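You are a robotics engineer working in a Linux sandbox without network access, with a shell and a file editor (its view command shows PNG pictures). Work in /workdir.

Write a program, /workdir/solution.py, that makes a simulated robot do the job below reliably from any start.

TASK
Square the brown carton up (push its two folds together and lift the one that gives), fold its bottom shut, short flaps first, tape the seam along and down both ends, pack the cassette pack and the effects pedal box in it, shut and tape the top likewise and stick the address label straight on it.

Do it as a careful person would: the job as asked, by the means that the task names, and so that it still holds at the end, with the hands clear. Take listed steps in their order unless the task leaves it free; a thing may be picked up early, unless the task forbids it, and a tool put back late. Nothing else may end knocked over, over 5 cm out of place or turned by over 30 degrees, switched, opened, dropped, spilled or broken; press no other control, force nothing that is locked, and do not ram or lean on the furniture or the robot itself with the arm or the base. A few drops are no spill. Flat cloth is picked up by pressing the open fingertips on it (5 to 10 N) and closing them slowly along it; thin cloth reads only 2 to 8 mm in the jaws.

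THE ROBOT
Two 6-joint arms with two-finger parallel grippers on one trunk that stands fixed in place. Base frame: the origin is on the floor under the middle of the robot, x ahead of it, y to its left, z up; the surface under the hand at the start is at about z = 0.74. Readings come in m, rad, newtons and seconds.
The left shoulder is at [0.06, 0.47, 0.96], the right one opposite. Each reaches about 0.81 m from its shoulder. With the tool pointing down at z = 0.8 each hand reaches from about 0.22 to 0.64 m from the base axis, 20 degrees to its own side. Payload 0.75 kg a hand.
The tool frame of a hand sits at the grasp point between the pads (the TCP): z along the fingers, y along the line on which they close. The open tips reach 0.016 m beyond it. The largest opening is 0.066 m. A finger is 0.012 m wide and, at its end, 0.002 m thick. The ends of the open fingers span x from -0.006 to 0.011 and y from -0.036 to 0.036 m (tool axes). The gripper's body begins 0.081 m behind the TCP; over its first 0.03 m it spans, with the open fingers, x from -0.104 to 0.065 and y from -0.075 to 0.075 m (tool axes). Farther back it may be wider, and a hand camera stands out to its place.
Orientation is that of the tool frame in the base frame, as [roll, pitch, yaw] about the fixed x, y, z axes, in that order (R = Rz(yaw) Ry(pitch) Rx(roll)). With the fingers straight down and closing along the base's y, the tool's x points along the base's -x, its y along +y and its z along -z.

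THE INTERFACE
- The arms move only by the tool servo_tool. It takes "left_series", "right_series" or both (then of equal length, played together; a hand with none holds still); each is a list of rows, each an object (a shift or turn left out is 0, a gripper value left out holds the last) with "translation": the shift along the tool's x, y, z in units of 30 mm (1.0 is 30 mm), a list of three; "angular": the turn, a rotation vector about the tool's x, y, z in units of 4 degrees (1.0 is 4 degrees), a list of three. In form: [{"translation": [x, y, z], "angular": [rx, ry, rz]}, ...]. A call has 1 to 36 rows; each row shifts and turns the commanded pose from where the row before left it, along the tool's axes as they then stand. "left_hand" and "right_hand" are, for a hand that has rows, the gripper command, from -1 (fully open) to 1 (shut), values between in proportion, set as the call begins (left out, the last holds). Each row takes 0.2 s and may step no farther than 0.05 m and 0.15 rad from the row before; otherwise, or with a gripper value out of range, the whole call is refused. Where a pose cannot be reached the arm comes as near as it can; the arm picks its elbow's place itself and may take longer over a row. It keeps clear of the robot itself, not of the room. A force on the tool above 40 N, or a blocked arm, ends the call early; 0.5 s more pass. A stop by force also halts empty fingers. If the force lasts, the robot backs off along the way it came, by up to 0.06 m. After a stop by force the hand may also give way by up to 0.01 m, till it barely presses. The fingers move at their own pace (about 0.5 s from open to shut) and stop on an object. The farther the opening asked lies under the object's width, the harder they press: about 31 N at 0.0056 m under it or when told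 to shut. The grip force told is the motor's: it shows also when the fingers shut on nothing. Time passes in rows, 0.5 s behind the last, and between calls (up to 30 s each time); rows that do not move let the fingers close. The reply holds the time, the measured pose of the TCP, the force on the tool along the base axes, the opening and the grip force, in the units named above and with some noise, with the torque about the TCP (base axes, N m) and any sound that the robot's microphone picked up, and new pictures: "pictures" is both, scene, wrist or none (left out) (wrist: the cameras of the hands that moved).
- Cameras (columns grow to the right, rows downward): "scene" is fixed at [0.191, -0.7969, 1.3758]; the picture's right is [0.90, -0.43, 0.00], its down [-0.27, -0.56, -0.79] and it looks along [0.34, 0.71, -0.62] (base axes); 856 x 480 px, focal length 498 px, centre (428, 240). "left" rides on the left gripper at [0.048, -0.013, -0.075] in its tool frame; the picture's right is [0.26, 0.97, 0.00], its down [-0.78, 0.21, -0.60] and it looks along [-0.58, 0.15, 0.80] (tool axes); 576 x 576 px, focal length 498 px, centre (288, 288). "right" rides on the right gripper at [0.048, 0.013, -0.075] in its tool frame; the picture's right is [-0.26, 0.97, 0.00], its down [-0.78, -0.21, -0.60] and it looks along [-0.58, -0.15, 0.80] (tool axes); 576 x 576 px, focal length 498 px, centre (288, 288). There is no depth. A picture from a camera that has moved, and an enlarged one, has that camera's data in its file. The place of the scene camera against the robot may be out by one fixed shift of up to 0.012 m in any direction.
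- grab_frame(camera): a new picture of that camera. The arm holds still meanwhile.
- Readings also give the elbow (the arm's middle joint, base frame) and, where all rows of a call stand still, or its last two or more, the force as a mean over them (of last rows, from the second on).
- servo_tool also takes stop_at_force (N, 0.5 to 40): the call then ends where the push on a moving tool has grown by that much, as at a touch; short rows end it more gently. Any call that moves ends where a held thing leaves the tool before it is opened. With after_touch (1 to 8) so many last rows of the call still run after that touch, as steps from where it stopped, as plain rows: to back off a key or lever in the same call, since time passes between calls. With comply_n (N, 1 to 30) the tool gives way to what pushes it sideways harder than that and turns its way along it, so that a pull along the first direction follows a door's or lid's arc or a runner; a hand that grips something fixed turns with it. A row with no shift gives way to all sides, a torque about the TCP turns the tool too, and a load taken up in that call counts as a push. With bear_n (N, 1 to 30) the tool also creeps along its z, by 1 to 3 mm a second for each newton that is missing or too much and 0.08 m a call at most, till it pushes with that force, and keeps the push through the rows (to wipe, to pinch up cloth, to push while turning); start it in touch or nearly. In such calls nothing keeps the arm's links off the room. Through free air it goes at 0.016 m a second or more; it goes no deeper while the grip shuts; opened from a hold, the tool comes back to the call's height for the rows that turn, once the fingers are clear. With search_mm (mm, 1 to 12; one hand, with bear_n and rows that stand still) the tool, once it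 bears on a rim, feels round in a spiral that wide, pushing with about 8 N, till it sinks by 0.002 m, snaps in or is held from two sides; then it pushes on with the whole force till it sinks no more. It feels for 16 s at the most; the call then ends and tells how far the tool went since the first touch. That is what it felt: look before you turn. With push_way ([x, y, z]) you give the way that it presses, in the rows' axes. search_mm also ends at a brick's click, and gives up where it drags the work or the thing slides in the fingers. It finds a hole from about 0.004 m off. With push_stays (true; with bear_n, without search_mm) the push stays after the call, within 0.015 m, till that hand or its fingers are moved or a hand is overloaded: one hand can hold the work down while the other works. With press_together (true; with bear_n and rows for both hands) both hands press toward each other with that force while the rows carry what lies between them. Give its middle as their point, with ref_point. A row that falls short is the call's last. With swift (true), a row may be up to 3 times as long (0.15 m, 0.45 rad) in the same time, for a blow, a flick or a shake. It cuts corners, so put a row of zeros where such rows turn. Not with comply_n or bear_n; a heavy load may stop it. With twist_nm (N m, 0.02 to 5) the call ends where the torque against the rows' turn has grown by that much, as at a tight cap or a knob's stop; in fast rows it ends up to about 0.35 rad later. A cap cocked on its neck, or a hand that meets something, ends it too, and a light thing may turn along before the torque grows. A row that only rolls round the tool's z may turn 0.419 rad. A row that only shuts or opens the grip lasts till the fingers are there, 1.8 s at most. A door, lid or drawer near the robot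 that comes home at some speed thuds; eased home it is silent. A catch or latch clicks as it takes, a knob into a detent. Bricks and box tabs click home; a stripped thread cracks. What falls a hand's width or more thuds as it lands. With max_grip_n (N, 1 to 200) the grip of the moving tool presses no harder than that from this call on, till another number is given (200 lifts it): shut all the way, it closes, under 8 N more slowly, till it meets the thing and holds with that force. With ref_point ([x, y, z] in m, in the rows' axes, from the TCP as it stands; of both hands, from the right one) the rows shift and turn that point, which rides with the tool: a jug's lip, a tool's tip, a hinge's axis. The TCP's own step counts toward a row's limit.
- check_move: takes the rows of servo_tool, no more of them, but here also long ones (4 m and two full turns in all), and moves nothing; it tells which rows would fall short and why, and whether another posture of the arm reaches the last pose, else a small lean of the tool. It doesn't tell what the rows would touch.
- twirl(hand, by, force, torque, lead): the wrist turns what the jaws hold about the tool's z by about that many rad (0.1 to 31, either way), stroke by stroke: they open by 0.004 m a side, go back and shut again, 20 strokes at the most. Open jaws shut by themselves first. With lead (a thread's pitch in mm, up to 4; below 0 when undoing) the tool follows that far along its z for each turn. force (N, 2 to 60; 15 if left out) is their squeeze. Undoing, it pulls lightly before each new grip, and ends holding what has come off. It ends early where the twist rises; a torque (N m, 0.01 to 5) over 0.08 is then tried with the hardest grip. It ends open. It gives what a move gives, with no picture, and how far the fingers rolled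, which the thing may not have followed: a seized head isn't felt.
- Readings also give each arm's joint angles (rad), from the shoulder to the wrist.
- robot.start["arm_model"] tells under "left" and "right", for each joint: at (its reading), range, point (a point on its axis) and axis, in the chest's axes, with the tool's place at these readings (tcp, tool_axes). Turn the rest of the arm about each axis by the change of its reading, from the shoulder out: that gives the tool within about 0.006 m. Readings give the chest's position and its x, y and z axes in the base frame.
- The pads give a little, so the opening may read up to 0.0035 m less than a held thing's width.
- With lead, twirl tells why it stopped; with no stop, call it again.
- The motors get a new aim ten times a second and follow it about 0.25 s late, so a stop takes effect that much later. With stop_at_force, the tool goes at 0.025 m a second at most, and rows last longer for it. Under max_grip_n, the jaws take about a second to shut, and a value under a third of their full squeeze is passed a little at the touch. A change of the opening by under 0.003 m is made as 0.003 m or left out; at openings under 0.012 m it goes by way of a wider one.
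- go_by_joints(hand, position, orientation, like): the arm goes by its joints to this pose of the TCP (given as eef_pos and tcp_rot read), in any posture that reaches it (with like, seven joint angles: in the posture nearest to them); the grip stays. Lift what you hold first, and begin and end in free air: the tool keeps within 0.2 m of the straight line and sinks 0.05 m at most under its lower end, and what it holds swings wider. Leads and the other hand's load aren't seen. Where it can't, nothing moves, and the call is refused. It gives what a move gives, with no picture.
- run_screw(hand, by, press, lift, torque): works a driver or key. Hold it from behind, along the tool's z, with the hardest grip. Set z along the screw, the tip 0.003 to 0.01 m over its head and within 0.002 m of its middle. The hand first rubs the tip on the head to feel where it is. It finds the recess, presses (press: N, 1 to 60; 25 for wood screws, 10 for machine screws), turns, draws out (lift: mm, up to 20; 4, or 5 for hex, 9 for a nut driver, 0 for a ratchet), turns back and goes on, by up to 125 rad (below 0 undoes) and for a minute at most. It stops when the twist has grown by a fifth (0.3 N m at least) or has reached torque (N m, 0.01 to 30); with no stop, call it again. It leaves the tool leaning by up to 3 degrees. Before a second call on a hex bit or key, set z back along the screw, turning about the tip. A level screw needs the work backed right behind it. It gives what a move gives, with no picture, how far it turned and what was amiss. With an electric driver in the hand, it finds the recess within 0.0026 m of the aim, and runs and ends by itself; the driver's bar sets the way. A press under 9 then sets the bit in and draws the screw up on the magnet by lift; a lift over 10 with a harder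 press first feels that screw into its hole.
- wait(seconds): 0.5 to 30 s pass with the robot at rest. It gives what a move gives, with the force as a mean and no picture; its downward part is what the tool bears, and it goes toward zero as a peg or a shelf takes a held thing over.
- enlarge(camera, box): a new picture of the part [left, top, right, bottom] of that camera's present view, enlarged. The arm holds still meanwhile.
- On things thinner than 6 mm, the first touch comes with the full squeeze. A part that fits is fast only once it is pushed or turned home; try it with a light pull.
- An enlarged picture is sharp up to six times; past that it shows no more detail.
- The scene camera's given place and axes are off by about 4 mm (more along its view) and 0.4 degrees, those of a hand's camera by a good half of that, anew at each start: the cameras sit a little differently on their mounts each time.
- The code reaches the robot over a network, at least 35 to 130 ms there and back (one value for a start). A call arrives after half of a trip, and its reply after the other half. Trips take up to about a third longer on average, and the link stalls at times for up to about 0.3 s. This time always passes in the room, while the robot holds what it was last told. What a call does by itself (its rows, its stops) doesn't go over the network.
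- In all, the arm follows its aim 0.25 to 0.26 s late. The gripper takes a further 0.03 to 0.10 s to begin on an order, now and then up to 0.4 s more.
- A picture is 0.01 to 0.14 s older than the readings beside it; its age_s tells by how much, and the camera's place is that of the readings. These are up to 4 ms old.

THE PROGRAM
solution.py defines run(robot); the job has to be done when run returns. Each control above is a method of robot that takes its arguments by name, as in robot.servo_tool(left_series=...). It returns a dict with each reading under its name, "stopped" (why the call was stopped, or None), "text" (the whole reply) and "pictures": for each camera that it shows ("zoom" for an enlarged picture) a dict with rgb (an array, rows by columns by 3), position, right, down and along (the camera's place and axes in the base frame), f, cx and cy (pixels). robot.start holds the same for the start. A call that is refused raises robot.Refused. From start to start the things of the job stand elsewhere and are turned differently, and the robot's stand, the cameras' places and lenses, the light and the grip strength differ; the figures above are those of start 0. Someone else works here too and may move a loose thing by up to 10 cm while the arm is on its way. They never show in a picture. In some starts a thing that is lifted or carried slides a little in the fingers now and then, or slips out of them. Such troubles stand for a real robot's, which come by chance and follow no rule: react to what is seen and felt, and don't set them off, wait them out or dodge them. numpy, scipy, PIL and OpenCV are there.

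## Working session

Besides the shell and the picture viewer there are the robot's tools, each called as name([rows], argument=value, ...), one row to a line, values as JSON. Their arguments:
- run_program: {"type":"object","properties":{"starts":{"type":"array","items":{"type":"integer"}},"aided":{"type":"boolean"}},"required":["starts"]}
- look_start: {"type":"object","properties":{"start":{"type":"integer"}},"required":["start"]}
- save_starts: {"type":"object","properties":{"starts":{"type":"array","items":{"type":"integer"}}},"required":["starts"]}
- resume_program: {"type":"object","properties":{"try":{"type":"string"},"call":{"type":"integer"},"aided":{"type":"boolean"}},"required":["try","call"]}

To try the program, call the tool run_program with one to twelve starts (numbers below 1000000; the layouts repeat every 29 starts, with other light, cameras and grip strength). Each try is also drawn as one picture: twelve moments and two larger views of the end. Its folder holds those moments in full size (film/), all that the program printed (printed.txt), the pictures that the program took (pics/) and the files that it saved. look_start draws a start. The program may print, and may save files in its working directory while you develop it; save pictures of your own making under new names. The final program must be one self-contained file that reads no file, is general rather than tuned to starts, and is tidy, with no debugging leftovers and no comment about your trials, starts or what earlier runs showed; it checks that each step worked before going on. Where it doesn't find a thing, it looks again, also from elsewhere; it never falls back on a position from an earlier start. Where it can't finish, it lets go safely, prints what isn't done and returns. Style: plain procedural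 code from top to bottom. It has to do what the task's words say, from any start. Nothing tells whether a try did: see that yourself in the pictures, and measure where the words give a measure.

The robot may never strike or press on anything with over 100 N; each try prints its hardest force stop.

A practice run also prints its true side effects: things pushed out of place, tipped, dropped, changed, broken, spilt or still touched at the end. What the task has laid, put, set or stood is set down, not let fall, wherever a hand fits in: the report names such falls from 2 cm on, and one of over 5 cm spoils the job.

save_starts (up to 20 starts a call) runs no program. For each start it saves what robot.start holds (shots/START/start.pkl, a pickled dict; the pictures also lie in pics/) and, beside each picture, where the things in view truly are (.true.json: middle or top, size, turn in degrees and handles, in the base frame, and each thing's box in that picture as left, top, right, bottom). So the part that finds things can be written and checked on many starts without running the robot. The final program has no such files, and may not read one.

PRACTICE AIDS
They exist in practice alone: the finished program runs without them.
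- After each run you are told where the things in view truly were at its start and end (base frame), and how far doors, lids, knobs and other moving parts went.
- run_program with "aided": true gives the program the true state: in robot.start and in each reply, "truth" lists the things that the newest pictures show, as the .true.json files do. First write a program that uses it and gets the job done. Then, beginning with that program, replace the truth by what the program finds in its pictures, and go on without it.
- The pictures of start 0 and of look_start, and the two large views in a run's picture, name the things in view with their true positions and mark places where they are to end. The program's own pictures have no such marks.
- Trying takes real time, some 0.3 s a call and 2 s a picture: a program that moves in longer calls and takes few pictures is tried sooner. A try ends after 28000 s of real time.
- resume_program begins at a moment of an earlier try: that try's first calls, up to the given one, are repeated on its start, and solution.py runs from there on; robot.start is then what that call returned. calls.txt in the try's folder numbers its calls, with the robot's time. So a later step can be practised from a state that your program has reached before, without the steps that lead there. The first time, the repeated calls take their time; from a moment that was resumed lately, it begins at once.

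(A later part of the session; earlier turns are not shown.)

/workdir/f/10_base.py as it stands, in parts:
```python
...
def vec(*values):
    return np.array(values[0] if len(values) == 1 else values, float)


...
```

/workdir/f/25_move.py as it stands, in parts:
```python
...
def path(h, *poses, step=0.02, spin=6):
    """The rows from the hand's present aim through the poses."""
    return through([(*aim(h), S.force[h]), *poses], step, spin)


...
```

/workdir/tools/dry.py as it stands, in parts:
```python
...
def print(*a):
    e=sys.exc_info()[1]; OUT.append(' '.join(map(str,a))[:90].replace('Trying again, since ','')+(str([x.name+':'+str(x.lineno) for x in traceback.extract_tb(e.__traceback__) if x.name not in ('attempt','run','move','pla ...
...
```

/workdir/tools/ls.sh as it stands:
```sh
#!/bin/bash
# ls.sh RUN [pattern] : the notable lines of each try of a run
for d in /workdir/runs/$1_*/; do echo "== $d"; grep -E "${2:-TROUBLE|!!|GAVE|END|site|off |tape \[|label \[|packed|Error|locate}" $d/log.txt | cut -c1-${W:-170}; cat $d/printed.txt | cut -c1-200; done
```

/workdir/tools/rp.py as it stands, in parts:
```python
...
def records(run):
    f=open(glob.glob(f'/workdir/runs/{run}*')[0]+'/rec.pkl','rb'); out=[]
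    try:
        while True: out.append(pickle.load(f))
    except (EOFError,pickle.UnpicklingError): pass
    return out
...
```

```bash
cd /workdir; cut -c1-190 runs/120_start40/log.txt
```

```text
[0] > calibrate
[120]   off [ 0.9 -0.2 -0.2 -2.7  0.2  0.4] [ 0.9 -0.  -0.2 -2.9 -0.2 -1. ]
[122] > survey
[123]  > locate tape gun
[123]  > locate carton
[123]  > locate label
[123]  > locate effects pedal box
[123]  > locate cassette pack
[123] > choose_site
[123]       site [  0.45  -0.15 130.  ] edges 0.312 0.408 car [-0.8 -2.1  0.8] cas [ 1.9 -1.   1.5] eff [ 1.3 -1.4 -0.5] lab [ 1.9 -1.  -0.7] tap [ 2.2 -2.9  0.3]
[123] > open_carton
[123]  > square_up
[123]   > lay_out
[123]       place eff None 29 [ 0.387  0.149 -7.454]
[123]    > carry effects pedal box
[129]       > locate effects pedal box
[133]       see effects  [   0.371    0.11  -106.907] err [ 1.8 -1.7 -0.9] q0.26
[133]      TROUBLE the effects pedal box is not where it was ['pick:1895', 'reach_for:1873']
[133]  > let_go
[135]  > check_table
[137]       see carton [  0.489  -0.13  -94.529] err [ 0.6 -1.8  0.5] q0.30
[137]  > square_up
[137]   > lay_out
[137]       place eff None 27 [  0.493   0.151 -50.467]
[137]    > carry effects pedal box
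[142]       see effects  [   0.37     0.11  -106.083] err [ 1.  -2.  -0.1] q0.46
[151]   !! servo_tool stopped in row 7 (left hand): the held thing left the tool; the comman
[151]      TROUBLE something slipped out of the left hand ['set_down:1931', 'haul:1915', 'move:413', 'play:2624', 'play:396', 'was_stopped:360', 'check_grips:352']
[151]  > let_go
[157]  > check_table
[159]       see carton [  0.489  -0.13  -94.503] err [ 0.7 -1.8  0.5] q0.30
[159]  > square_up
[159]   > lay_out
[159]       place eff None 30 [0.414 0.144 8.176]
[159]    > carry effects pedal box
[164]       see effects  [  0.38    0.116 -99.876] err [ 1.3 -1.3  0.1] q0.37
[164]      TROUBLE the effects pedal box is not where it was ['pick:1895', 'reach_for:1873']
[164]  > let_go
[168]  > check_table
[170]       see carton [  0.489  -0.13  -94.442] err [ 0.8 -1.7  0.6] q0.30
[170]  > square_up
[170]   > lay_out
[170]       place eff None 29 [0.398 0.145 4.725]
[170]    > carry effects pedal box
[175]       see effects  [  0.38    0.115 -99.747] err [ 1.3 -2.2  0.3] q0.43
[191]       see effects  [0.397 0.145 4.767] err [ 0.8 -2.  -0.2] q0.35
[198]       see carton [  0.49   -0.131 -94.192] err [ 1.8 -2.7  0.8] q0.29
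[203]       see carton [   0.483   -0.117 -106.678] err [ -5.2  10.7 -11.7] q0.28
[205]   > pin_lower_flap
[210]       see carton [   0.482   -0.118 -106.639] err [ 1.2 -2.6  0.4] q0.33
[213]       feel left [0.  0.  1.7] lag [ 1.5 -0.1  0.1]
[220]   > lift_fold
[224]       see carton [   0.487   -0.121 -107.219] err [ 0.1 -0.6 -0.2] q0.30
[227]       feel right [0.  0.  0.3] lag [2.4 0.4 0. ]
[235]       angle 55.4 over 120 q0.27 err [2. 0.] -0 z0.742 tilt0 lw54 
[239]       angle 76.4 over 120 q0.31 err [ 1. -2.] -0 z0.742 tilt0 lw75 
[243]       angle 88.0 over 128.8 q0.32 err [ 2. -3.] -0 z0.742 tilt0 lw87 
[247]       angle 87.8 over 130.1 q0.31 err [5. 4.] -0 z0.742 tilt0 lw90 
[251]       angle 93.2 over 131.6 q0.28 err [ 2. -3.] 0 z0.742 tilt0 lw92 
[258]       carton [ 0.492 -0.12 ] [-107.   93.] q0.26 err [ 3. -3.] 0 z0.742 tilt0 lw92 
[258]  > stand_up
[265]       carton [ 0.492 -0.12 ] [-107.   93.] q0.19 err [ 3. -3.] 0 z0.742 tilt0 lw92 
[279]       carton [ 0.451 -0.149] [130.  -2.  -2.   2.  -1.  -2.] q0.21 err [-0.  1.] 0 z0.866 tilt90 lw90 f0 l0 b0 r0
[279] > shut_and_tape
[279]  > fold_end_a
[279]   > recentre
[279]   > pinch_wall 7
[283]       carton [ 0.456 -0.144] [130.  -1.  -3.   3.   4.  -4.] q0.18 err [5. 5.] -0 z0.866 tilt90 lw90 f0 l0 b0 r0
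[297]   !! servo_tool stopped in row 2 (left hand): the held thing left the tool; the comman
[300]   !! servo_tool stopped in row 2 (left hand): the held thing left the tool; the comman
[308]       carton [ 0.448 -0.148] [130.  -2.   3. 119.  -1.  -3.] q0.25 err [-2.  1.] 0 z0.867 tilt90 lw87 f0 l0 b0 r120
[308]  > fold_end_b
[313]       carton [ 0.448 -0.148] [130.  -3.   3. 114.   1.  -1.] q0.27 err [-1.  0.] 0 z0.867 tilt90 lw87 f0 l0 b0 r115
[340]       carton [ 0.445 -0.15 ] [128.  -3.   0. 101.  47.  88.] q0.26 err [-1.  2.] 0 z0.866 tilt90 lw88 f44 l88 b0 r100
[340]  > fold_near_flap
[344]       carton [ 0.445 -0.15 ] [128.  -3.  -1.  97.  44.  88.] q0.29 err [-1.  1.] 0 z0.866 tilt90 lw88 f44 l88 b0 r100
[356]       carton [ 0.443 -0.149] [127.  -3.  42.  99.  44.  83.] q0.30 err [ 1. -0.] -0 z0.866 tilt90 lw88 f44 l88 b44 r100
[356]  > tape_seam
[356]   > get_ready_to_tape
[356]    > hold_shut
[362]       carton [ 0.442 -0.149] [127.  -2.  45. 100.  44.  88.] q0.33 err [-0.  0.] 0 z0.866 tilt90 lw88 f44 l88 b44 r100
[367]       carton [ 0.441 -0.148] [127.  -2.  86.  99.  95.  88.] q0.31 err [-0.  1.] 0 z0.866 tilt90 lw88 f90 l90 b90 r100
[367]    > take_gun
[372]       see tape gun [ 0.53  -0.489  9.908] err [ 0.7 -2.6 -0.1] q0.35
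[380]       gun psi 51.6 [121.  33. 141.] q0.43 err [ 0. -2.  3.]
[385]       gun psi 53.8 [117.  32. 147.] q0.29 err [ 2. -2.  2.]
[389]       gun psi 51.6 [121.  34. 143.] q0.31 err [ 1. -2.  2.]
[389]   > run_tape
[394]       feel right [-2.   2.6  0. ] lag [ 1.3 -0.2 -1.1]
[398]       feel right [0.  0.  4.1] lag [ 3.3  1.7 -0.3]
[408]   !! servo_tool stopped in row 4 (right hand): the force on the tool passed its limit 
[408]     TROUBLE a hand met something ['feel:439', 'move:413', 'play:2624', 'play:396', 'was_stopped:362']
[408]  > let_go
[418]   !! go_by_joints stopped (right hand): the force on the tool passed its limit at 40 N ( heard: snap
[418]    TROUBLE a hand met something ['set_down:1931', 'haul:1917', 'approach:540', 'travel:514', 'hop:502', 'was_stopped:362']
[418] GAVE 
[418] > let_go
[423]   !! go_by_joints stopped (right hand): the force on the tool passed its limit at 48 N (
[423]   TROUBLE a hand met something ['set_down:1931', 'haul:1917', 'approach:540', 'travel:514', 'hop:502', 'was_stopped:362']
[423] > let_go
[427]   !! go_by_joints stopped (right hand): the force on the tool passed its limit at 40 N (
[427]   TROUBLE a hand met something ['set_down:1931', 'haul:1917', 'approach:540', 'travel:514', 'hop:502', 'was_stopped:362']
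[427] > let_go
[435]   !! go_by_joints stopped (right hand): the arm was blocked; the commanded pose is now t
[435]   TROUBLE a hand met something ['set_down:1931', 'haul:1917', 'approach:540', 'travel:514', 'hop:500', 'hop:500', 'hop:501', 'hop:502', 'was_stopped:362']
[435] END cpu 130
```

```bash
cd /workdir; tools/ls.sh 120 "TROUBLE|!!.*(force|reach|block|crack|thud)|GAVE|END|tape \[|label \[|packed|Error|site" | grep -v "^Trying\|^The \|^Stopped"
```

```text
== /workdir/runs/120_start33/
[118] > choose_site
[118]       site [  0.45  -0.15 130.  ] edges 0.26 0.348 car [-3.8 -5.2 -0.5] cas [-0.8 -5.   0.3] eff [-0.2 -2.8 -1.1] lab [-0.1 -6.  -2.2] tap [-7.1 -7.3  0. ]
[398]        tape [1. 1. 1.]
[475]        packed 1.0
[511]    TROUBLE the right hand missed the cassette pack ['pick:1903', 'close_on:1886']
[576]        packed 1.0
[752]        tape [1. 1. 1.]
[753]       see label [  0.633   0.133 179.938] err [-0.3 -5.4 -1.1] q0.64
[758]       see label [  0.632   0.133 179.94 ] err [-0.6 -5.4 -1.1] q0.54
[798]        label [  0.178 -38.924  -0.779]
[798] END cpu 179
== /workdir/runs/120_start35/
[131] > choose_site
[131]       site [  0.45  -0.15 130.  ] edges 0.272 0.312 car [5.7 5.1 1.1] cas [2.1 5.3 1.7] eff [1.1 2.6 1.4] lab [2.1 7.9 0.9] tap [9.6 4.7 0.3]
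[412]        tape [1. 1. 1.]
[489]        packed 1.0
[550]        packed 1.0
[730]        tape [1. 1. 1.]
[731]       see label [   0.572    0.147 -179.199] err [2.1 7.  0.8] q0.66
[736]       see label [   0.571    0.147 -179.39 ] err [1.4 6.9 0.6] q0.56
[777]        label [ -3.145 -54.126   0.852]
[777] END cpu 160
== /workdir/runs/120_start37/
[121] > choose_site
[121]       site [  0.45  -0.15 130.  ] edges 0.256 0.356 car [-4.5  1.   0.7] cas [-4.7  3.9 -0. ] eff [-5.3  2.6 -0.1] lab [-4.6  2.9  0.5] tap [-0.8  1.1 -0.3]
[403]        tape [1. 1. 1.]
[478]        packed 1.0
[533]        packed 1.0
[710]        tape [1. 1. 1.]
[711]       see label [   0.626    0.096 -174.517] err [-4.6  2.9  0.5] q0.63
[716]       see label [   0.627    0.096 -174.194] err [-4.2  2.5  0.8] q0.60
[756]        label [ -1.156 -33.864   0.127]
[756] END cpu 158
== /workdir/runs/120_start39/
[126] > choose_site
[126]       site [  0.45  -0.15 130.  ] edges 0.268 0.3 car [ 2.1 -0.3  0.2] cas [ 4.6  0.9 -0.6] eff [ 3.6 -0.5  0.5] lab [ 2.2 -0.5 -0.5] tap [3.  1.6 0.5]
[131]      TROUBLE the effects pedal box is not where it was ['pick:1895', 'reach_for:1873']
[444]        tape [1. 1. 1.]
[523]        packed 1.0
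[578]        packed 1.0
[753]        tape [1. 1. 1.]
[754]       see label [   0.514    0.136 -145.37 ] err [ 3.4 -0.5 -0.4] q0.63
[761]       see label [   0.514    0.136 -145.677] err [ 2.6 -1.1 -0.7] q0.58
[800]        label [ -1.31  -34.223  -0.034]
[800] END cpu 190
== /workdir/runs/120_start40/
[123] > choose_site
[123]       site [  0.45  -0.15 130.  ] edges 0.312 0.408 car [-0.8 -2.1  0.8] cas [ 1.9 -1.   1.5] eff [ 1.3 -1.4 -0.5] lab [ 1.9 -1.  -0.7] tap [ 2.2 -2.9  0.3]
[133]      TROUBLE the effects pedal box is not where it was ['pick:1895', 'reach_for:1873']
[151]      TROUBLE something slipped out of the left hand ['set_down:1931', 'haul:1915', 'move:413', 'play:2624', 'play:396', 'was_stopped:360', 'check_grips:352']
[164]      TROUBLE the effects pedal box is not where it was ['pick:1895', 'reach_for:1873']
[408]   !! servo_tool stopped in row 4 (right hand): the force on the tool passed its limit 
[408]     TROUBLE a hand met something ['feel:439', 'move:413', 'play:2624', 'play:396', 'was_stopped:362']
[418]   !! go_by_joints stopped (right hand): the force on the tool passed its limit at 40 N ( heard: snap
[418]    TROUBLE a hand met something ['set_down:1931', 'haul:1917', 'approach:540', 'travel:514', 'hop:502', 'was_stopped:362']
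[418] GAVE 
[423]   !! go_by_joints stopped (right hand): the force on the tool passed its limit at 48 N (
[423]   TROUBLE a hand met something ['set_down:1931', 'haul:1917', 'approach:540', 'travel:514', 'hop:502', 'was_stopped:362']
[427]   !! go_by_joints stopped (right hand): the force on the tool passed its limit at 40 N (
[427]   TROUBLE a hand met something ['set_down:1931', 'haul:1917', 'approach:540', 'travel:514', 'hop:502', 'was_stopped:362']
[435]   !! go_by_joints stopped (right hand): the arm was blocked; the commanded pose is now t
[435]   TROUBLE a hand met something ['set_down:1931', 'haul:1917', 'approach:540', 'travel:514', 'hop:500', 'hop:500', 'hop:501', 'hop:502', 'was_stopped:362']
[435] END cpu 130
== /workdir/runs/120_start41/
[129] > choose_site
[129]       site [  0.45  -0.15 130.  ] edges 0.264 0.348 car [-5.8  0.8 -0.3] cas [-4.9 -4.1 -0.3] eff [-2.2 -3.2 -1.2] lab [-4.7 -4.6  1.2] tap [-8.9  2.7  0.3]
[428]        tape [1. 1. 1.]
[505]        packed 1.0
[562]        packed 1.0
[738]        tape [1. 1. 1.]
[739]       see label [  0.61    0.136 165.388] err [-4.9 -4.8  0.4] q0.64
[744]       see label [  0.611   0.136 165.181] err [-4.1 -4.9  0.2] q0.50
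[785]        label [  1.12  -33.189   0.175]
[785] END cpu 179
```

```bash
cd /workdir; awk -F'[][]' '$2>=386 && $2<=420' runs/120_start40/verbose.txt | cut -c1-170; sed -n '/def taping/,/^def [a-su-z]/p;/^TAPE_EXIT/p' f/55_poses.py; ls runs/120_start40/film
```

```text
[386]     roll 2307 r [ 0.609 -0.36   1.   ] lag [1.6 0.8 1.3] F [0. 0. 0.] [-9.  1. -5.] w 21.9
[387]     settle 466 r [ 0.609 -0.36   1.001] lag [1.2 0.5 0.7] F [0. 0. 0.] [-8.  1. -6.] w 21.9
[387]    > see_gun
[389]       gun psi 51.6 [121.  34. 143.] q0.31 err [ 1. -2.  2.]
[389]   > run_tape
[390]     run_tape 2333 l [ 0.401 -0.093  0.937] lag [ 0.5 -2.8 -1.9] F [  0.   0. -18.] [ 2. -5. 22.] w 50.0
[391]     roll 2307 r [ 0.605 -0.354  0.992] lag [1.5 0.2 3.8] F [0. 0. 0.] [11. -2. -4.] w 21.9
[391]    > feel right
[392]     feel 439 r [ 0.601 -0.349  0.994] lag [ 1.4 -1.5 -1. ] F [-3.  4.  0.] [12. -6. -3.] w 21.9
[393]     feel 439 r [ 0.599 -0.349  0.994] lag [ 1.5 -0.4 -1. ] F [-3.  4.  0.] [13. -5. -2.] w 21.9
[394]     feel 446 r [ 0.599 -0.348  0.994] lag [ 1.3 -0.2 -1.1] F [-3.  4.  0.] [14. -6. -3.] w 22.1
[394]       feel right [-2.   2.6  0. ] lag [ 1.3 -0.2 -1.1]
[395]   !! servo_tool  heard: rip
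[396]     roll 2307 r [ 0.506 -0.219  1.125] lag [-1.1 -1.4  3.1] F [0. 0. 0.] [ 8.  3. -1.] w 21.9
[396]    > feel right
[397]   !! servo_tool  heard: rip
[397]     feel 439 r [ 0.503 -0.221  1.124] lag [-0.4 -0.2 -4.1] F [ 0.  0. -7.] [6. 3. 9.] w 21.9
[398]     feel 446 r [ 0.501 -0.222  1.124] lag [ 3.3  1.7 -0.3] F [ 0.  0. -7.] [-5. -3. -5.] w 21.9
[398]       feel right [0.  0.  4.1] lag [ 3.3  1.7 -0.3]
[399]   !! servo_tool  heard: rip, rip, rip, rip
[399]     roll 2307 r [ 0.417 -0.109  1.121] lag [ 3.7 -0.5  0.1] F [-1.  1. -7.] [-2. -7. -0.] w 21.9
[400]   !! servo_tool  heard: rip
[400]     run_tape 2341 l [ 0.366 -0.049  0.963] lag [-1.   0.8  2.1] F [0. 0. 0.] [ 3. -8. -1.] w 50.0
[401]     approach 539 l [ 0.366 -0.048  0.963] lag [-0.4  0.5  1.5] F [0. 0. 0.] [ 4. -7. -1.] w 0.0
[404]     run_tape 2343 l [ 0.446 -0.07   0.938] lag [ 0.8  0.1 -0.7] F [0. 0. 0.] [-7.  7. -1.] w 0.0
[405]     run_tape 2344 l [ 0.445 -0.07   0.935] lag [ 1.   0.6 -8. ] F [  0.   0. -22.] [ 6. -6. 29.] w 0.0
[406]   !! servo_tool  heard: rip, rip, rip, rip
[407]     roll 2307 r [0.279 0.077 1.032] lag [0.4 0.1 4.5] F [0. 0. 0.] [ -1. -13.  -5.] w 21.9
[407]    > feel right
[408]   !! servo_tool stopped in row 4 (right hand): the force on the tool passed its limit 
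[408]     feel 439 r [0.286 0.07  0.982] lag [0. 0. 0.] F [0. 0. 0.] [ -1. -10.  -5.] w 22.3
[408]     TROUBLE a hand met something ['feel:439', 'move:413', 'play:2624', 'play:396', 'was_stopped:362']
[408]  > let_go
[409]     let_go 1976 l [ 0.444 -0.07   0.936] lag [ 0.3 -0.1 -0.2] F [0. 0. 0.] [-2.  1.  0.] w 0.0
[410]     let_go 1976 r [0.286 0.071 0.978] lag [ 0.8 -1.   4.9] F [0. 0. 0.] [-0. -5. -3.] w 22.3
[411]     let_go 1990 l [ 0.445 -0.07   0.936] lag [-0.  -0.4 -0.1] F [0. 0. 0.] [-2.  2.  1.] w 20.1
[412]     back_off 1246 l [ 0.447 -0.05   0.942] lag [0.1 0.3 7.1] F [0. 0. 0.] [ 8. -8. -1.] w 20.1
[413]     back_off 1246 l [ 0.45  -0.028  0.955] lag [-0.3  0.2  6.8] F [0. 0. 0.] [ 7. -7. -1.] w 20.1
[414]     back_off 1246 l [ 0.453 -0.009  0.969] lag [0.1 1.4 6. ] F [0. 0. 0.] [ 7. -6. -2.] w 20.1
[415]     back_off 1246 l [0.455 0.014 0.983] lag [ 1.  -0.4  6. ] F [0. 0. 0.] [ 7. -6. -2.] w 20.1
[416]     back_off 1246 l [0.458 0.035 0.996] lag [0.3 0.1 6.2] F [0. 0. 0.] [ 7. -6. -1.] w 20.1
[416]   > set_down right
[417]     haul 1916 r [0.286 0.071 0.977] lag [ 0.8 -0.4  5.7] F [0. 0. 0.] [-1. -1. -3.] w 22.3
[418]   !! go_by_joints stopped (right hand): the force on the tool passed its limit at 40 N ( heard: snap
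[418]    TROUBLE a hand met something ['set_down:1931', 'haul:1917', 'approach:540', 'travel:514', 'hop:502', 'was_stopped:362']
[418] GAVE 
[418] > let_go
[419]     let_go 1976 l [0.458 0.036 0.996] lag [-0.   0.  -0.1] F [0. 0. 0.] [-0. -0. -0.] w 20.1
[420]     let_go 1976 r [0.312 0.072 0.898] lag [-1.4  0.2  0.4] F [0. 0. 0.] [-2. -4. -4.] w 21.9
[420]  > set_down right
TAPE_EXIT = [(0.15, 0.03, 55), (0.09, 0.06, 58), (-0.04, 0.1, 70)]
def taping(s, z, rise, along=0.0, up=0.0):
    """The gun's roller at s and z over the seam, with the handle rising toward end A, and a force."""
    R = frame(-S.f, -S.d * cos(rise) - UP * sin(rise))
    return with_gun(on_carton(s, 0, TOP + z) - R @ ROLLER, R, S.d * along + UP * up)


def tape_way():
    at, r = END + ROLLER_RADIUS, ROLLER_RADIUS
    return [taping(*key) for key in ((-0.17, 0.05, 80), (-0.15, -0.02, 110), (-at, -0.055, 125), (-at, -0.01, 125),
                                     (-0.098, 0.02, 80), (0.01, r, 70), (0.098, r, 45), (at + 0.012, 0.012, 38),
                                     (at, -0.055, 25), (at, -0.055, 55), (0.148, -0.065, 55), *TAPE_EXIT)]


def clamping(h, middle, yaw, roll, gap=0.0, force=0.0):
00_0s.png
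01_31s.png
02_65s.png
03_88s.png
04_124s.png
05_197s.png
06_251s.png
07_340s.png
08_483s.png
09_572s.png
10_681s.png
11_777s.png
```

View /workdir/runs/120_start40/film.png

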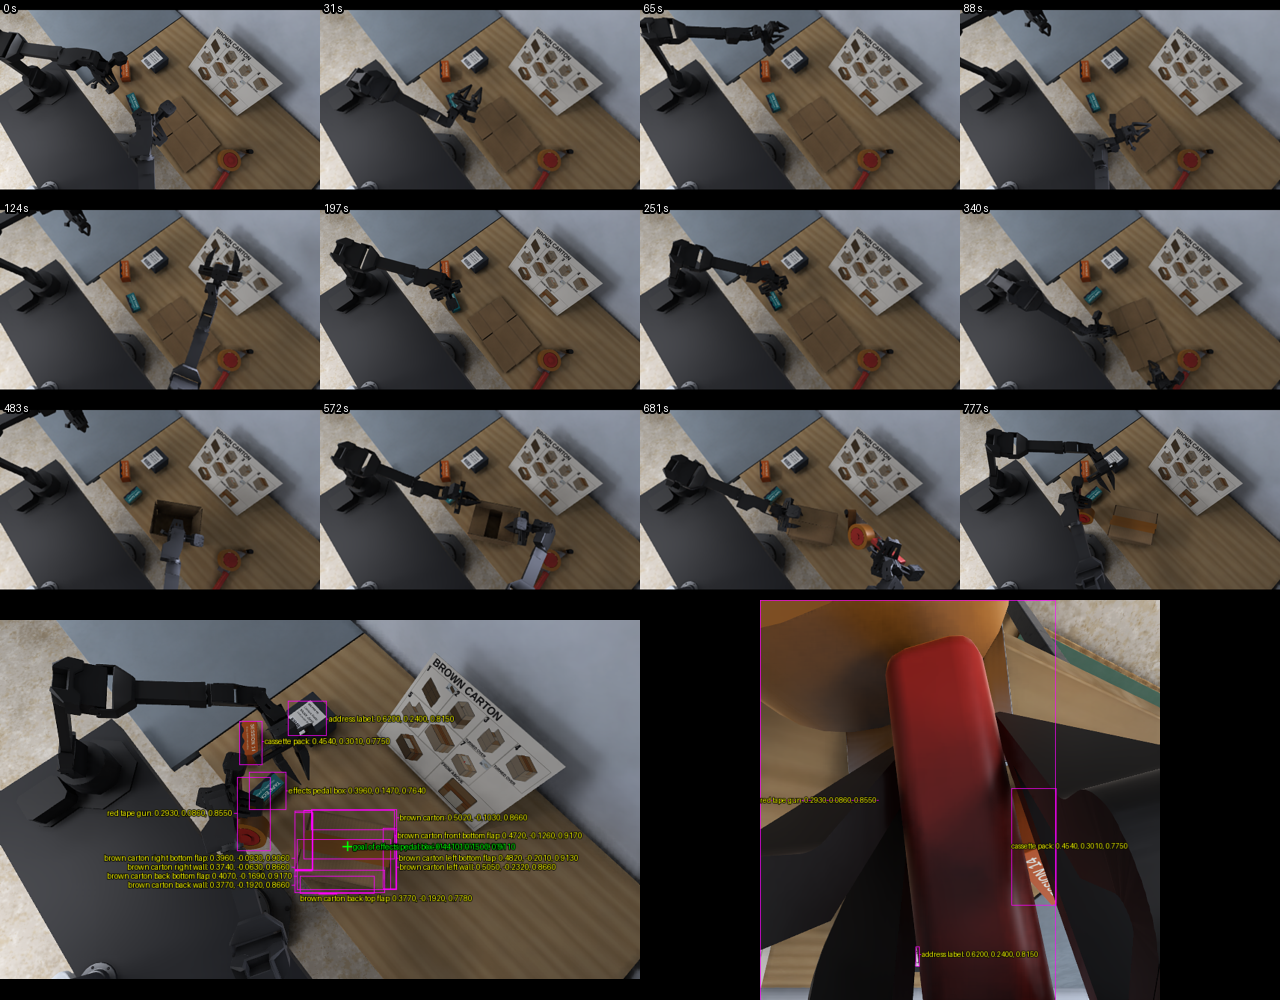

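```bash
cd /workdir; cat > /tmp/a.py <<'E'
exec(open('/workdir/tools/rp.py').read())
r=records('120_start40')
for x in r:
    if x[0]=='reply' and x[1] in (406,407,408,410,417,418):
        d=x[3]; print(x[1],x[2],d['time_s'],vec(d['right_eef_pos']),vec(d['right_tcp_rot']),vec(d['right_joint angles']),d['right_contact_force'],d['stopped'])
        if x[1]==408: print(d['text'][:900])
for run in ('120_start35','120_start37','120_start39','120_start41','120_start33'):
    r=records(run); ns=[x[1] for x in r if x[0]=='call' and x[2]=='feel']
    n=ns[4]
    for x in r:
        if x[0]=='reply' and x[1] in (n,n+1): d=x[3]; print(run,x[1],vec(d['right_eef_pos']),vec(d['right_joint angles']))
E
python3 /tmp/a.py; grep -n "408\b" runs/120_start40/calls.txt | cut -c1-600 | head; sed -n 1,60p f/20_arm.py
```

```text
406 servo_tool 738.9 [0.319 0.02  1.076] [-2.326  0.461 -2.06 ] [ 1.372  0.586  0.     0.913 -0.902  1.531  0.473] [-0.9, -4.7, -1.9] None
407 servo_tool 744.5 [0.284 0.073 1.022] [-2.077  0.321 -1.937] [ 1.485  0.974  0.     0.48  -1.103  1.719  0.307] [-0.7, -12.6, -5.3] None
408 servo_tool 746.0 [0.29  0.065 0.973] [-2.055  0.235 -1.932] [ 1.471  0.967  0.     0.663 -1.093  1.67   0.382] [-1.1, -9.9, -5.3] stopped in row 4 (right hand): the force on the tool passed its limit at 40 N (the readings are from after the stop); the commanded pose is now the measured one
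time_s: 746.0
left_eef_pos: [0.4377, -0.0723, 0.9265]
left_tcp_rot: [3.082, 0.974, 1.36]
left_contact_force: [-1.6, 1.8, 1.0]
left_torque: [0.0, -0.13, 0.1]
left_width: 0.0
left_gripper_force: 18.7
left_joint angles: [0.756, 0.833, 0.0, 1.007, 1.021, 0.915, -1.492]
left_elbow: [0.25, 0.2901, 1.1182]
right_eef_pos: [0.2905, 0.065, 0.9726]
right_tcp_rot: [-2.055, 0.235, -1.932]
right_contact_force: [-1.1, -9.9, -5.3]
right_torque: [0.17, 0.14, -0.05]
right_width: 0.0223
right_gripper_force: 24.2
right_joint angles: [1.471, 0.967, 0.0, 0.663, -1.093, 1.67, 0.382]
right_elbow: [0.0879, -0.1908, 1.0811]
right joints allow a turn about the tool's z of: [2.618, -3.316]
chest position: [0.0, -0.0, 0.9602]
chest axes: [[1.0, 0.0, 0.0], [0.0, 1.0, 0.0], [0.0, 0.0, 1.0]]
stops so far: 1, the hardest at 40 N
stopped in row 4 (right hand): the force on the tool passed its limit at 40 N (the readings 
410 servo_tool 748.3 [0.29  0.067 0.968] [-2.056  0.237 -1.939] [ 1.471  0.988  0.     0.639 -1.091  1.676  0.382] [-0.3, -4.8, -3.3] None
417 servo_tool 756.5 [0.29  0.066 0.967] [-2.054  0.234 -1.939] [ 1.471  0.99   0.     0.641 -1.091  1.677  0.382] [-1.0, -1.4, -3.2] None
418 go_by_joints 759.1 [0.316 0.067 0.889] [-2.646  0.248 -2.227] [ 1.302  0.977  0.     0.656 -0.55   1.497  0.489] [-3.4, -10.7, -4.8] stopped (right hand): the force on the tool passed its limit at 40 N (the readings are from after the stop); the commanded pose is now the measured one
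120_start35 372 [0.272 0.052 1.043] [ 1.532  0.595  0.     1.25  -1.353  1.386  0.649]
120_start35 373 [0.278 0.045 1.045] [ 1.52   0.565  0.     1.3   -1.37   1.367  0.654]
120_start37 363 [0.282 0.074 1.036] [ 1.496  0.883  0.     0.632 -1.134  1.642  0.37 ]
120_start37 364 [0.291 0.062 1.036] [ 1.48   0.813  0.     0.768 -1.141  1.606  0.398]
120_start39 400 [0.28  0.058 1.028] [ 1.504  0.654  0.     1.121 -1.222  1.408  0.623]
120_start39 401 [0.288 0.049 1.028] [ 1.491  0.627  0.     1.182 -1.241  1.391  0.625]
120_start41 386 [0.248 0.066 1.042] [ 1.574  0.616  0.     1.194 -1.307  1.395  0.679]
120_start41 387 [0.255 0.058 1.042] [ 1.562  0.588  0.     1.248 -1.325  1.379  0.681]
120_start33 359 [0.264 0.073 1.038] [ 1.538  0.654  0.     1.101 -1.248  1.384  0.586]
120_start33 360 [0.271 0.063 1.04 ] [ 1.524  0.616  0.     1.162 -1.253  1.367  0.586]
408:408 747.0 s servo_tool
# ---------------------------------------------------------------- the arms

HANDS = LEFT, RIGHT = 'left', 'right'
OTHER = {LEFT: RIGHT, RIGHT: LEFT}
SIDE = {LEFT: -1.0, RIGHT: 1.0}
SHOULDER = {LEFT: vec(0.06, 0.47, 0.96), RIGHT: vec(0.06, -0.47, 0.96)}
UPPER_ARM, CRANK, FOREARM, HAND = 0.30585, 0.1959, 0.3, 0.1997
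LOWEST = vec(-2.2, -1.815, 0.30, -3.05, -1.83, -3.05)
HIGHEST = vec(2.2, 1.22, 3.0, 3.05, 2.199, 3.05)
TIP = 0.016                # the fingertips lie this far beyond the TCP
WIDE = 0.066
DOWN = frame(-UP, vec(-1, 0, 0))
TRUNK = [block(np.zeros(3), np.eye(3), (-0.3, -0.6, 0), (0.167, 0.6, 0.841)),
         block(np.zeros(3), np.eye(3), (-0.3, -0.6, 0), (0.06, 0.6, 0.9))]


def about_axis(axis, angle):
    i, j = (axis + 1) % 3, (axis + 2) % 3
    R = np.zeros(np.shape(angle) + (3, 3))
    R[..., axis, axis] = 1
    R[..., i, i] = R[..., j, j] = np.cos(angle)
    R[..., j, i], R[..., i, j] = np.sin(angle), -np.sin(angle)
    return R


def links(h, q):
    """TCP, tool axes, elbow and wrist for one posture or for an array of them."""
    q = np.moveaxis(q, -1, 0)
    base = about_axis(2, q[0])
    elbow = SHOULDER[h] + (base @ about_axis(1, q[1] + CRANK))[..., 2] * UPPER_ARM
    fore = base @ about_axis(1, q[1] + q[2])
    wrist = elbow + fore[..., 2] * FOREARM
    R = fore @ about_axis(2, q[3]) @ about_axis(1, q[4]) @ about_axis(2, q[5])
    return wrist + R[..., 2] * HAND, R, elbow, wrist


def tool_pose(h, q):
    return links(h, q)[:2]


def postures(h, p, R):
    """The two postures (wrist bent either way) that give a pose, if it is in reach."""
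    d = p - R[:, 2] * HAND - SHOULDER[h]
    far = norm(d)
    if not 0.05 < far < UPPER_ARM + FOREARM:
        return []
    q0, slope = np.arctan2(d[1], d[0]), np.arctan2(norm(d[:2]), d[2])
    q1 = slope - np.arccos((UPPER_ARM ** 2 + far ** 2 - FOREARM ** 2) / (2 * UPPER_ARM * far)) - CRANK
    q2 = slope + np.arccos((FOREARM ** 2 + far ** 2 - UPPER_ARM ** 2) / (2 * FOREARM * far)) - q1
    M = (about_axis(2, q0) @ about_axis(1, q1 + q2)).T @ R
    q3, q4, q5 = np.arctan2(M[1, 2], M[0, 2]), np.arccos(np.clip(M[2, 2], -1, 1)), np.arctan2(M[2, 1], -M[2, 0])
    return [vec(q0, q1, q2, q3, q4, q5), wrap(vec(q0, q1, q2, q3 + np.pi, -q4, q5 + np.pi), 2 * np.pi)]


def slack(h, q):
    """How far the joints stay from their limits."""
    q = q - S.offset[h]
    return np.minimum(q - LOWEST, HIGHEST - q).min()
```

```bash
cd /workdir; cat > /tmp/a.py <<'E'
exec(open('/workdir/tools/rp.py').read())
r=records('120_start40')
for x in r:
    if x[0]=='reply' and 417<=x[1]<=436:
        d=x[3]; print(x[1],x[2][:5],d['time_s'],vec(d['right_eef_pos']),vec(d['right_joint angles'])[[0,1,3,4,5,6]],d['right_contact_force'],vec(d['right_torque']),(d['stopped'] or '')[:70])
print(r[0][3].get('arm_model') if r[0][0]=='reply' else '')
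# largest shoulder angles anywhere with the gun
for run in sorted(glob.glob('/workdir/runs/1[12]*'))[-14:]:
    r=records(os.path.basename(run)); qs=[(x[3]['right_joint angles'][1],x[3]['right_joint angles'][3],x[1]) for x in r if x[0]=='reply' and 'right_joint angles' in x[3] and 0.018<x[3]['right_width']<0.026 and x[3]['right_gripper_force']>10]
    if qs: print(os.path.basename(run),max(qs))
E
python3 /tmp/a.py; grep -n "def choose_site" -A32 f/58_places.py; grep -n "def best_gun_grip" -B22 -A40 f/5[58]*.py
```

```text
417 servo 756.5 [0.29  0.066 0.967] [ 1.471  0.99   0.641 -1.091  1.677  0.382] [-1.0, -1.4, -3.2] [0.22 0.15 0.05] 
418 go_by 759.1 [0.316 0.067 0.889] [ 1.302  0.977  0.656 -0.55   1.497  0.489] [-3.4, -10.7, -4.8] [ 0.24  0.05 -0.01] stopped (right hand): the force on the tool passed its limit at 40 N (
419 servo 760.1 [0.315 0.067 0.893] [ 1.311  0.979  0.649 -0.574  1.51   0.487] [-3.7, -12.9, -4.6] [0.35 0.19 0.04] 
420 servo 761.2 [0.312 0.068 0.892] [ 1.321  0.986  0.648 -0.595  1.511  0.489] [-2.0, -4.1, -3.8] [ 0.35  0.25 -0.08] 
421 servo 762.0 [0.312 0.068 0.891] [ 1.323  0.986  0.648 -0.597  1.511  0.489] [-2.0, -4.5, -1.8] [ 0.32  0.26 -0.05] 
422 go_by 764.0 [0.313 0.069 0.939] [ 1.323  1.004  0.456 -0.6    1.655  0.382] [-3.6, -13.3, -5.5] [0.37 0.06 0.05] 
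423 go_by 765.8 [0.308 0.11  0.895] [1.136 1.009 0.496 0.099 1.407 0.496] [-1.2, -3.0, -3.2] [ 0.06 -0.06  0.02] stopped (right hand): the force on the tool passed its limit at 48 N (
424 servo 766.8 [0.306 0.111 0.908] [1.15  1.012 0.449 0.065 1.443 0.496] [-5.4, -13.4, -6.0] [ 0.3  -0.1   0.03] 
425 servo 767.9 [0.305 0.111 0.907] [1.166 1.028 0.415 0.021 1.47  0.492] [-5.9, -12.6, -5.8] [ 0.26 -0.05  0.02] 
426 servo 768.7 [0.304 0.111 0.907] [1.166 1.03  0.414 0.021 1.471 0.492] [-5.7, -12.4, -5.9] [ 0.27 -0.06 -0.03] 
427 go_by 770.6 [0.304 0.11  0.905] [1.166 1.03  0.422 0.021 1.47  0.492] [-4.8, -10.3, -5.3] [ 0.22 -0.14  0.  ] stopped (right hand): the force on the tool passed its limit at 40 N (
428 servo 771.6 [0.304 0.111 0.905] [1.166 1.037 0.403 0.021 1.478 0.492] [-4.4, -11.9, -4.7] [ 0.27 -0.12 -0.02] 
429 servo 772.6 [0.304 0.111 0.893] [1.166 1.058 0.401 0.023 1.477 0.492] [-3.8, -9.1, -4.0] [ 0.07 -0.09  0.02] 
430 servo 773.5 [0.304 0.111 0.893] [1.166 1.058 0.401 0.023 1.477 0.492] [-3.5, -8.3, -4.3] [ 0.1  -0.05  0.01] 
434 go_by 775.3 [0.304 0.11  0.894] [1.166 1.056 0.401 0.023 1.478 0.487] [3.6, 8.8, -8.1] [ 0.25 -0.11  0.03] 
435 go_by 776.6 [0.305 0.111 0.901] [1.166 1.063 0.365 0.019 1.499 0.494] [-4.7, -9.7, -5.5] [ 0.22 -0.12 -0.01] stopped (right hand): the arm was blocked; the commanded pose is now t

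116_start29 (0.648, 1.389, 664)
117_start29 (0.942, 1.093, 706)
118_start29 (0.784, 1.175, 669)
119_start31 (0.871, 1.201, 785)
119_start32 (0.883, 1.168, 728)
119_start36 (0.873, 1.183, 676)
120_start33 (0.88, 1.154, 713)
120_start35 (0.901, 1.154, 691)
120_start37 (1.014, 0.848, 673)
120_start39 (0.894, 1.148, 714)
120_start40 (1.063, 0.365, 435)
120_start41 (0.902, 1.145, 699)
88:def choose_site():
89-    """The place at which both hands work best on the standing carton."""
90-    def site_worth(site):
91-        corners = placed(grid((-END, END), (-HALF_SHORT, HALF_SHORT), [0]), site)
92-        return min(worth(working_moves(site)), 10 * (edge_gap(corners) + 0.015),
93-                   10 * (gap_to(site_balls(site), fixed_boxes()) - 0.01))
94-
95-    S.gun = drooping_gun()
96-    S.site = max(grid((0.43, 0.44, 0.45, 0.46), (-0.135, -0.15, -0.165), [130]), key=site_worth)
97-
98-
99-def squaring_room(pose):
100-    """The room for the left fingertips on the table, and for the walls as they are folded over."""
101-    return min(edge_gap(placed(vec([[0.025, -0.142, 0]]), pose)) - 0.003,
102-               gap_to(lying_balls(pose, (0, 100, 120, 138)), fixed_boxes()))
103-
104-
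105-def best_pose(value, low, high, count):
106-    """Searches a range for the pose of the highest value. value(pose, best) may cut a hopeless case short."""
107-    best = (-np.inf, None)
108-    for k in range(count):
109-        near = 2 * k > count and best[1] is not None
110-        pose = best[1] + S.rng.normal(0, 1.5 - k / count, 3) * vec(0.01, 0.01, 4) if near else S.rng.uniform(low, high)
111-        best = max(best, (value(pose, best[0]), pose), key=lambda found: found[0])
112-    return best
113-
114-
115-def dragging_roll(start, end):
116-    """The best roll of the right hand for sliding the flat carton, after its worth."""
117-    return max((worth([(RIGHT, WIDE, dragging_way(start, end, roll, 0))]), roll) for roll in (0, 90, 180, 270))
118-
119-
120-def squaring_place():
f/58_places.py-184-def new_place(name, zone, use=None):
f/58_places.py-185-    """The margin that is left at the best place outside the zone for one of the goods, and that place.
f/58_places.py-186-
f/58_places.py-187-    use(name, pose) gives the worth of a place for what the right hand is to do next.
f/58_places.py-188-    """
f/58_places.py-189-    def value(pose, best):
f/58_places.py-190-        cost = 0.02 * norm(pose[:2] - S.pose[name][:2])
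f/58_places.py-191-        margin = 0.02 if use else 0.03
f/58_places.py-192-        for limit in (lambda: room_at(name, pose, zone),
f/58_places.py-193-                      lambda: use(name, pose) / 10 + 0.008 if use else 1,
f/58_places.py-194-                      lambda: carrying_way(name, pose, grips)[0] / 8 + 0.018):
f/58_places.py-195-            if margin - cost > best:
f/58_places.py-196-                margin = min(margin, limit())
f/58_places.py-197-        return margin - cost
f/58_places.py-198-
f/58_places.py-199-    grips = grips_on(name, S.pose[name])
f/58_places.py-200-    if not grips:
f/58_places.py-201-        raise Trouble(f'the {name} is out of reach')
f/58_places.py-202-    low = -0.75 if any(h == RIGHT for _, h, *_ in grips) else -0.05
f/58_places.py-203-    return best_pose(value, (S.near_edge, low, -90), (0.62, 0.2 if use else S.left_edge, 90), 1200)
f/58_places.py-204-
f/58_places.py-205-
f/58_places.py:206:def best_gun_grip():
f/58_places.py-207-    """The variant of gun_grip that keeps the wrist farthest from its limits."""
f/58_places.py-208-    def grip_worth(pose_at):
f/58_places.py-209-        return min(worth([(RIGHT, 0.05, [pose_at(S.pose[GUN], z) for z in (0.12, 0.03, 0)])], [GUN]), 0.12)
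f/58_places.py-210-    return max((partial(gun_grip, back=back, cant=cant) for cant in (0, 3, -3, 6, -6) for back in (0, 0.8)), key=grip_worth)
f/58_places.py-211-
f/58_places.py-212-
f/58_places.py-213-def gun_return():
f/58_places.py-214-    """The right hand's pose for laying the gun down, and the gun's. It is turned a little if the wrist needs that."""
f/58_places.py-215-    def return_worth(option):
f/58_places.py-216-        return min(worth([(RIGHT, 0.05, [moved(option[0], UP * 0.11), option[0]])], []), 0.1)
f/58_places.py-217-
f/58_places.py-218-    poses = [S.pose[GUN] + vec(0, 0, by) for by in (0, 6, -6, 12, -12, 18)]
f/58_places.py-219-    return max(((with_gun(*axes_of(pose, GUN_HEIGHT))[:2], pose) for pose in poses), key=return_worth)
f/58_places.py-220-
f/58_places.py-221-
f/58_places.py-222-def label_way(pose, skew):
f/58_places.py-223-    return [*peeling(pose, skew), *(laying(*key, skew) for key in LAY)]
f/58_places.py-224-
f/58_places.py-225-
f/58_places.py-226-def label_skew():
f/58_places.py-227-    """The angle at which the left hand best takes the label and lays it on."""
f/58_places.py-228-    def skew_worth(skew):
f/58_places.py-229-        way = label_way(S.pose[LABEL], skew)
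f/58_places.py-230-        peel, lay = worth([(LEFT, 0.03, way[:-len(LAY)])], [LABEL]), worth([(LEFT, 0, way[-len(LAY):])])
f/58_places.py-231-        return min(peel, lay, 0.12) + 0.15 * bool(plans(LEFT, way)) - abs(skew) / 1000
f/58_places.py-232-    return max(np.arange(-45, 46, 7.5), key=skew_worth)
f/58_places.py-233-
f/58_places.py-234-
```

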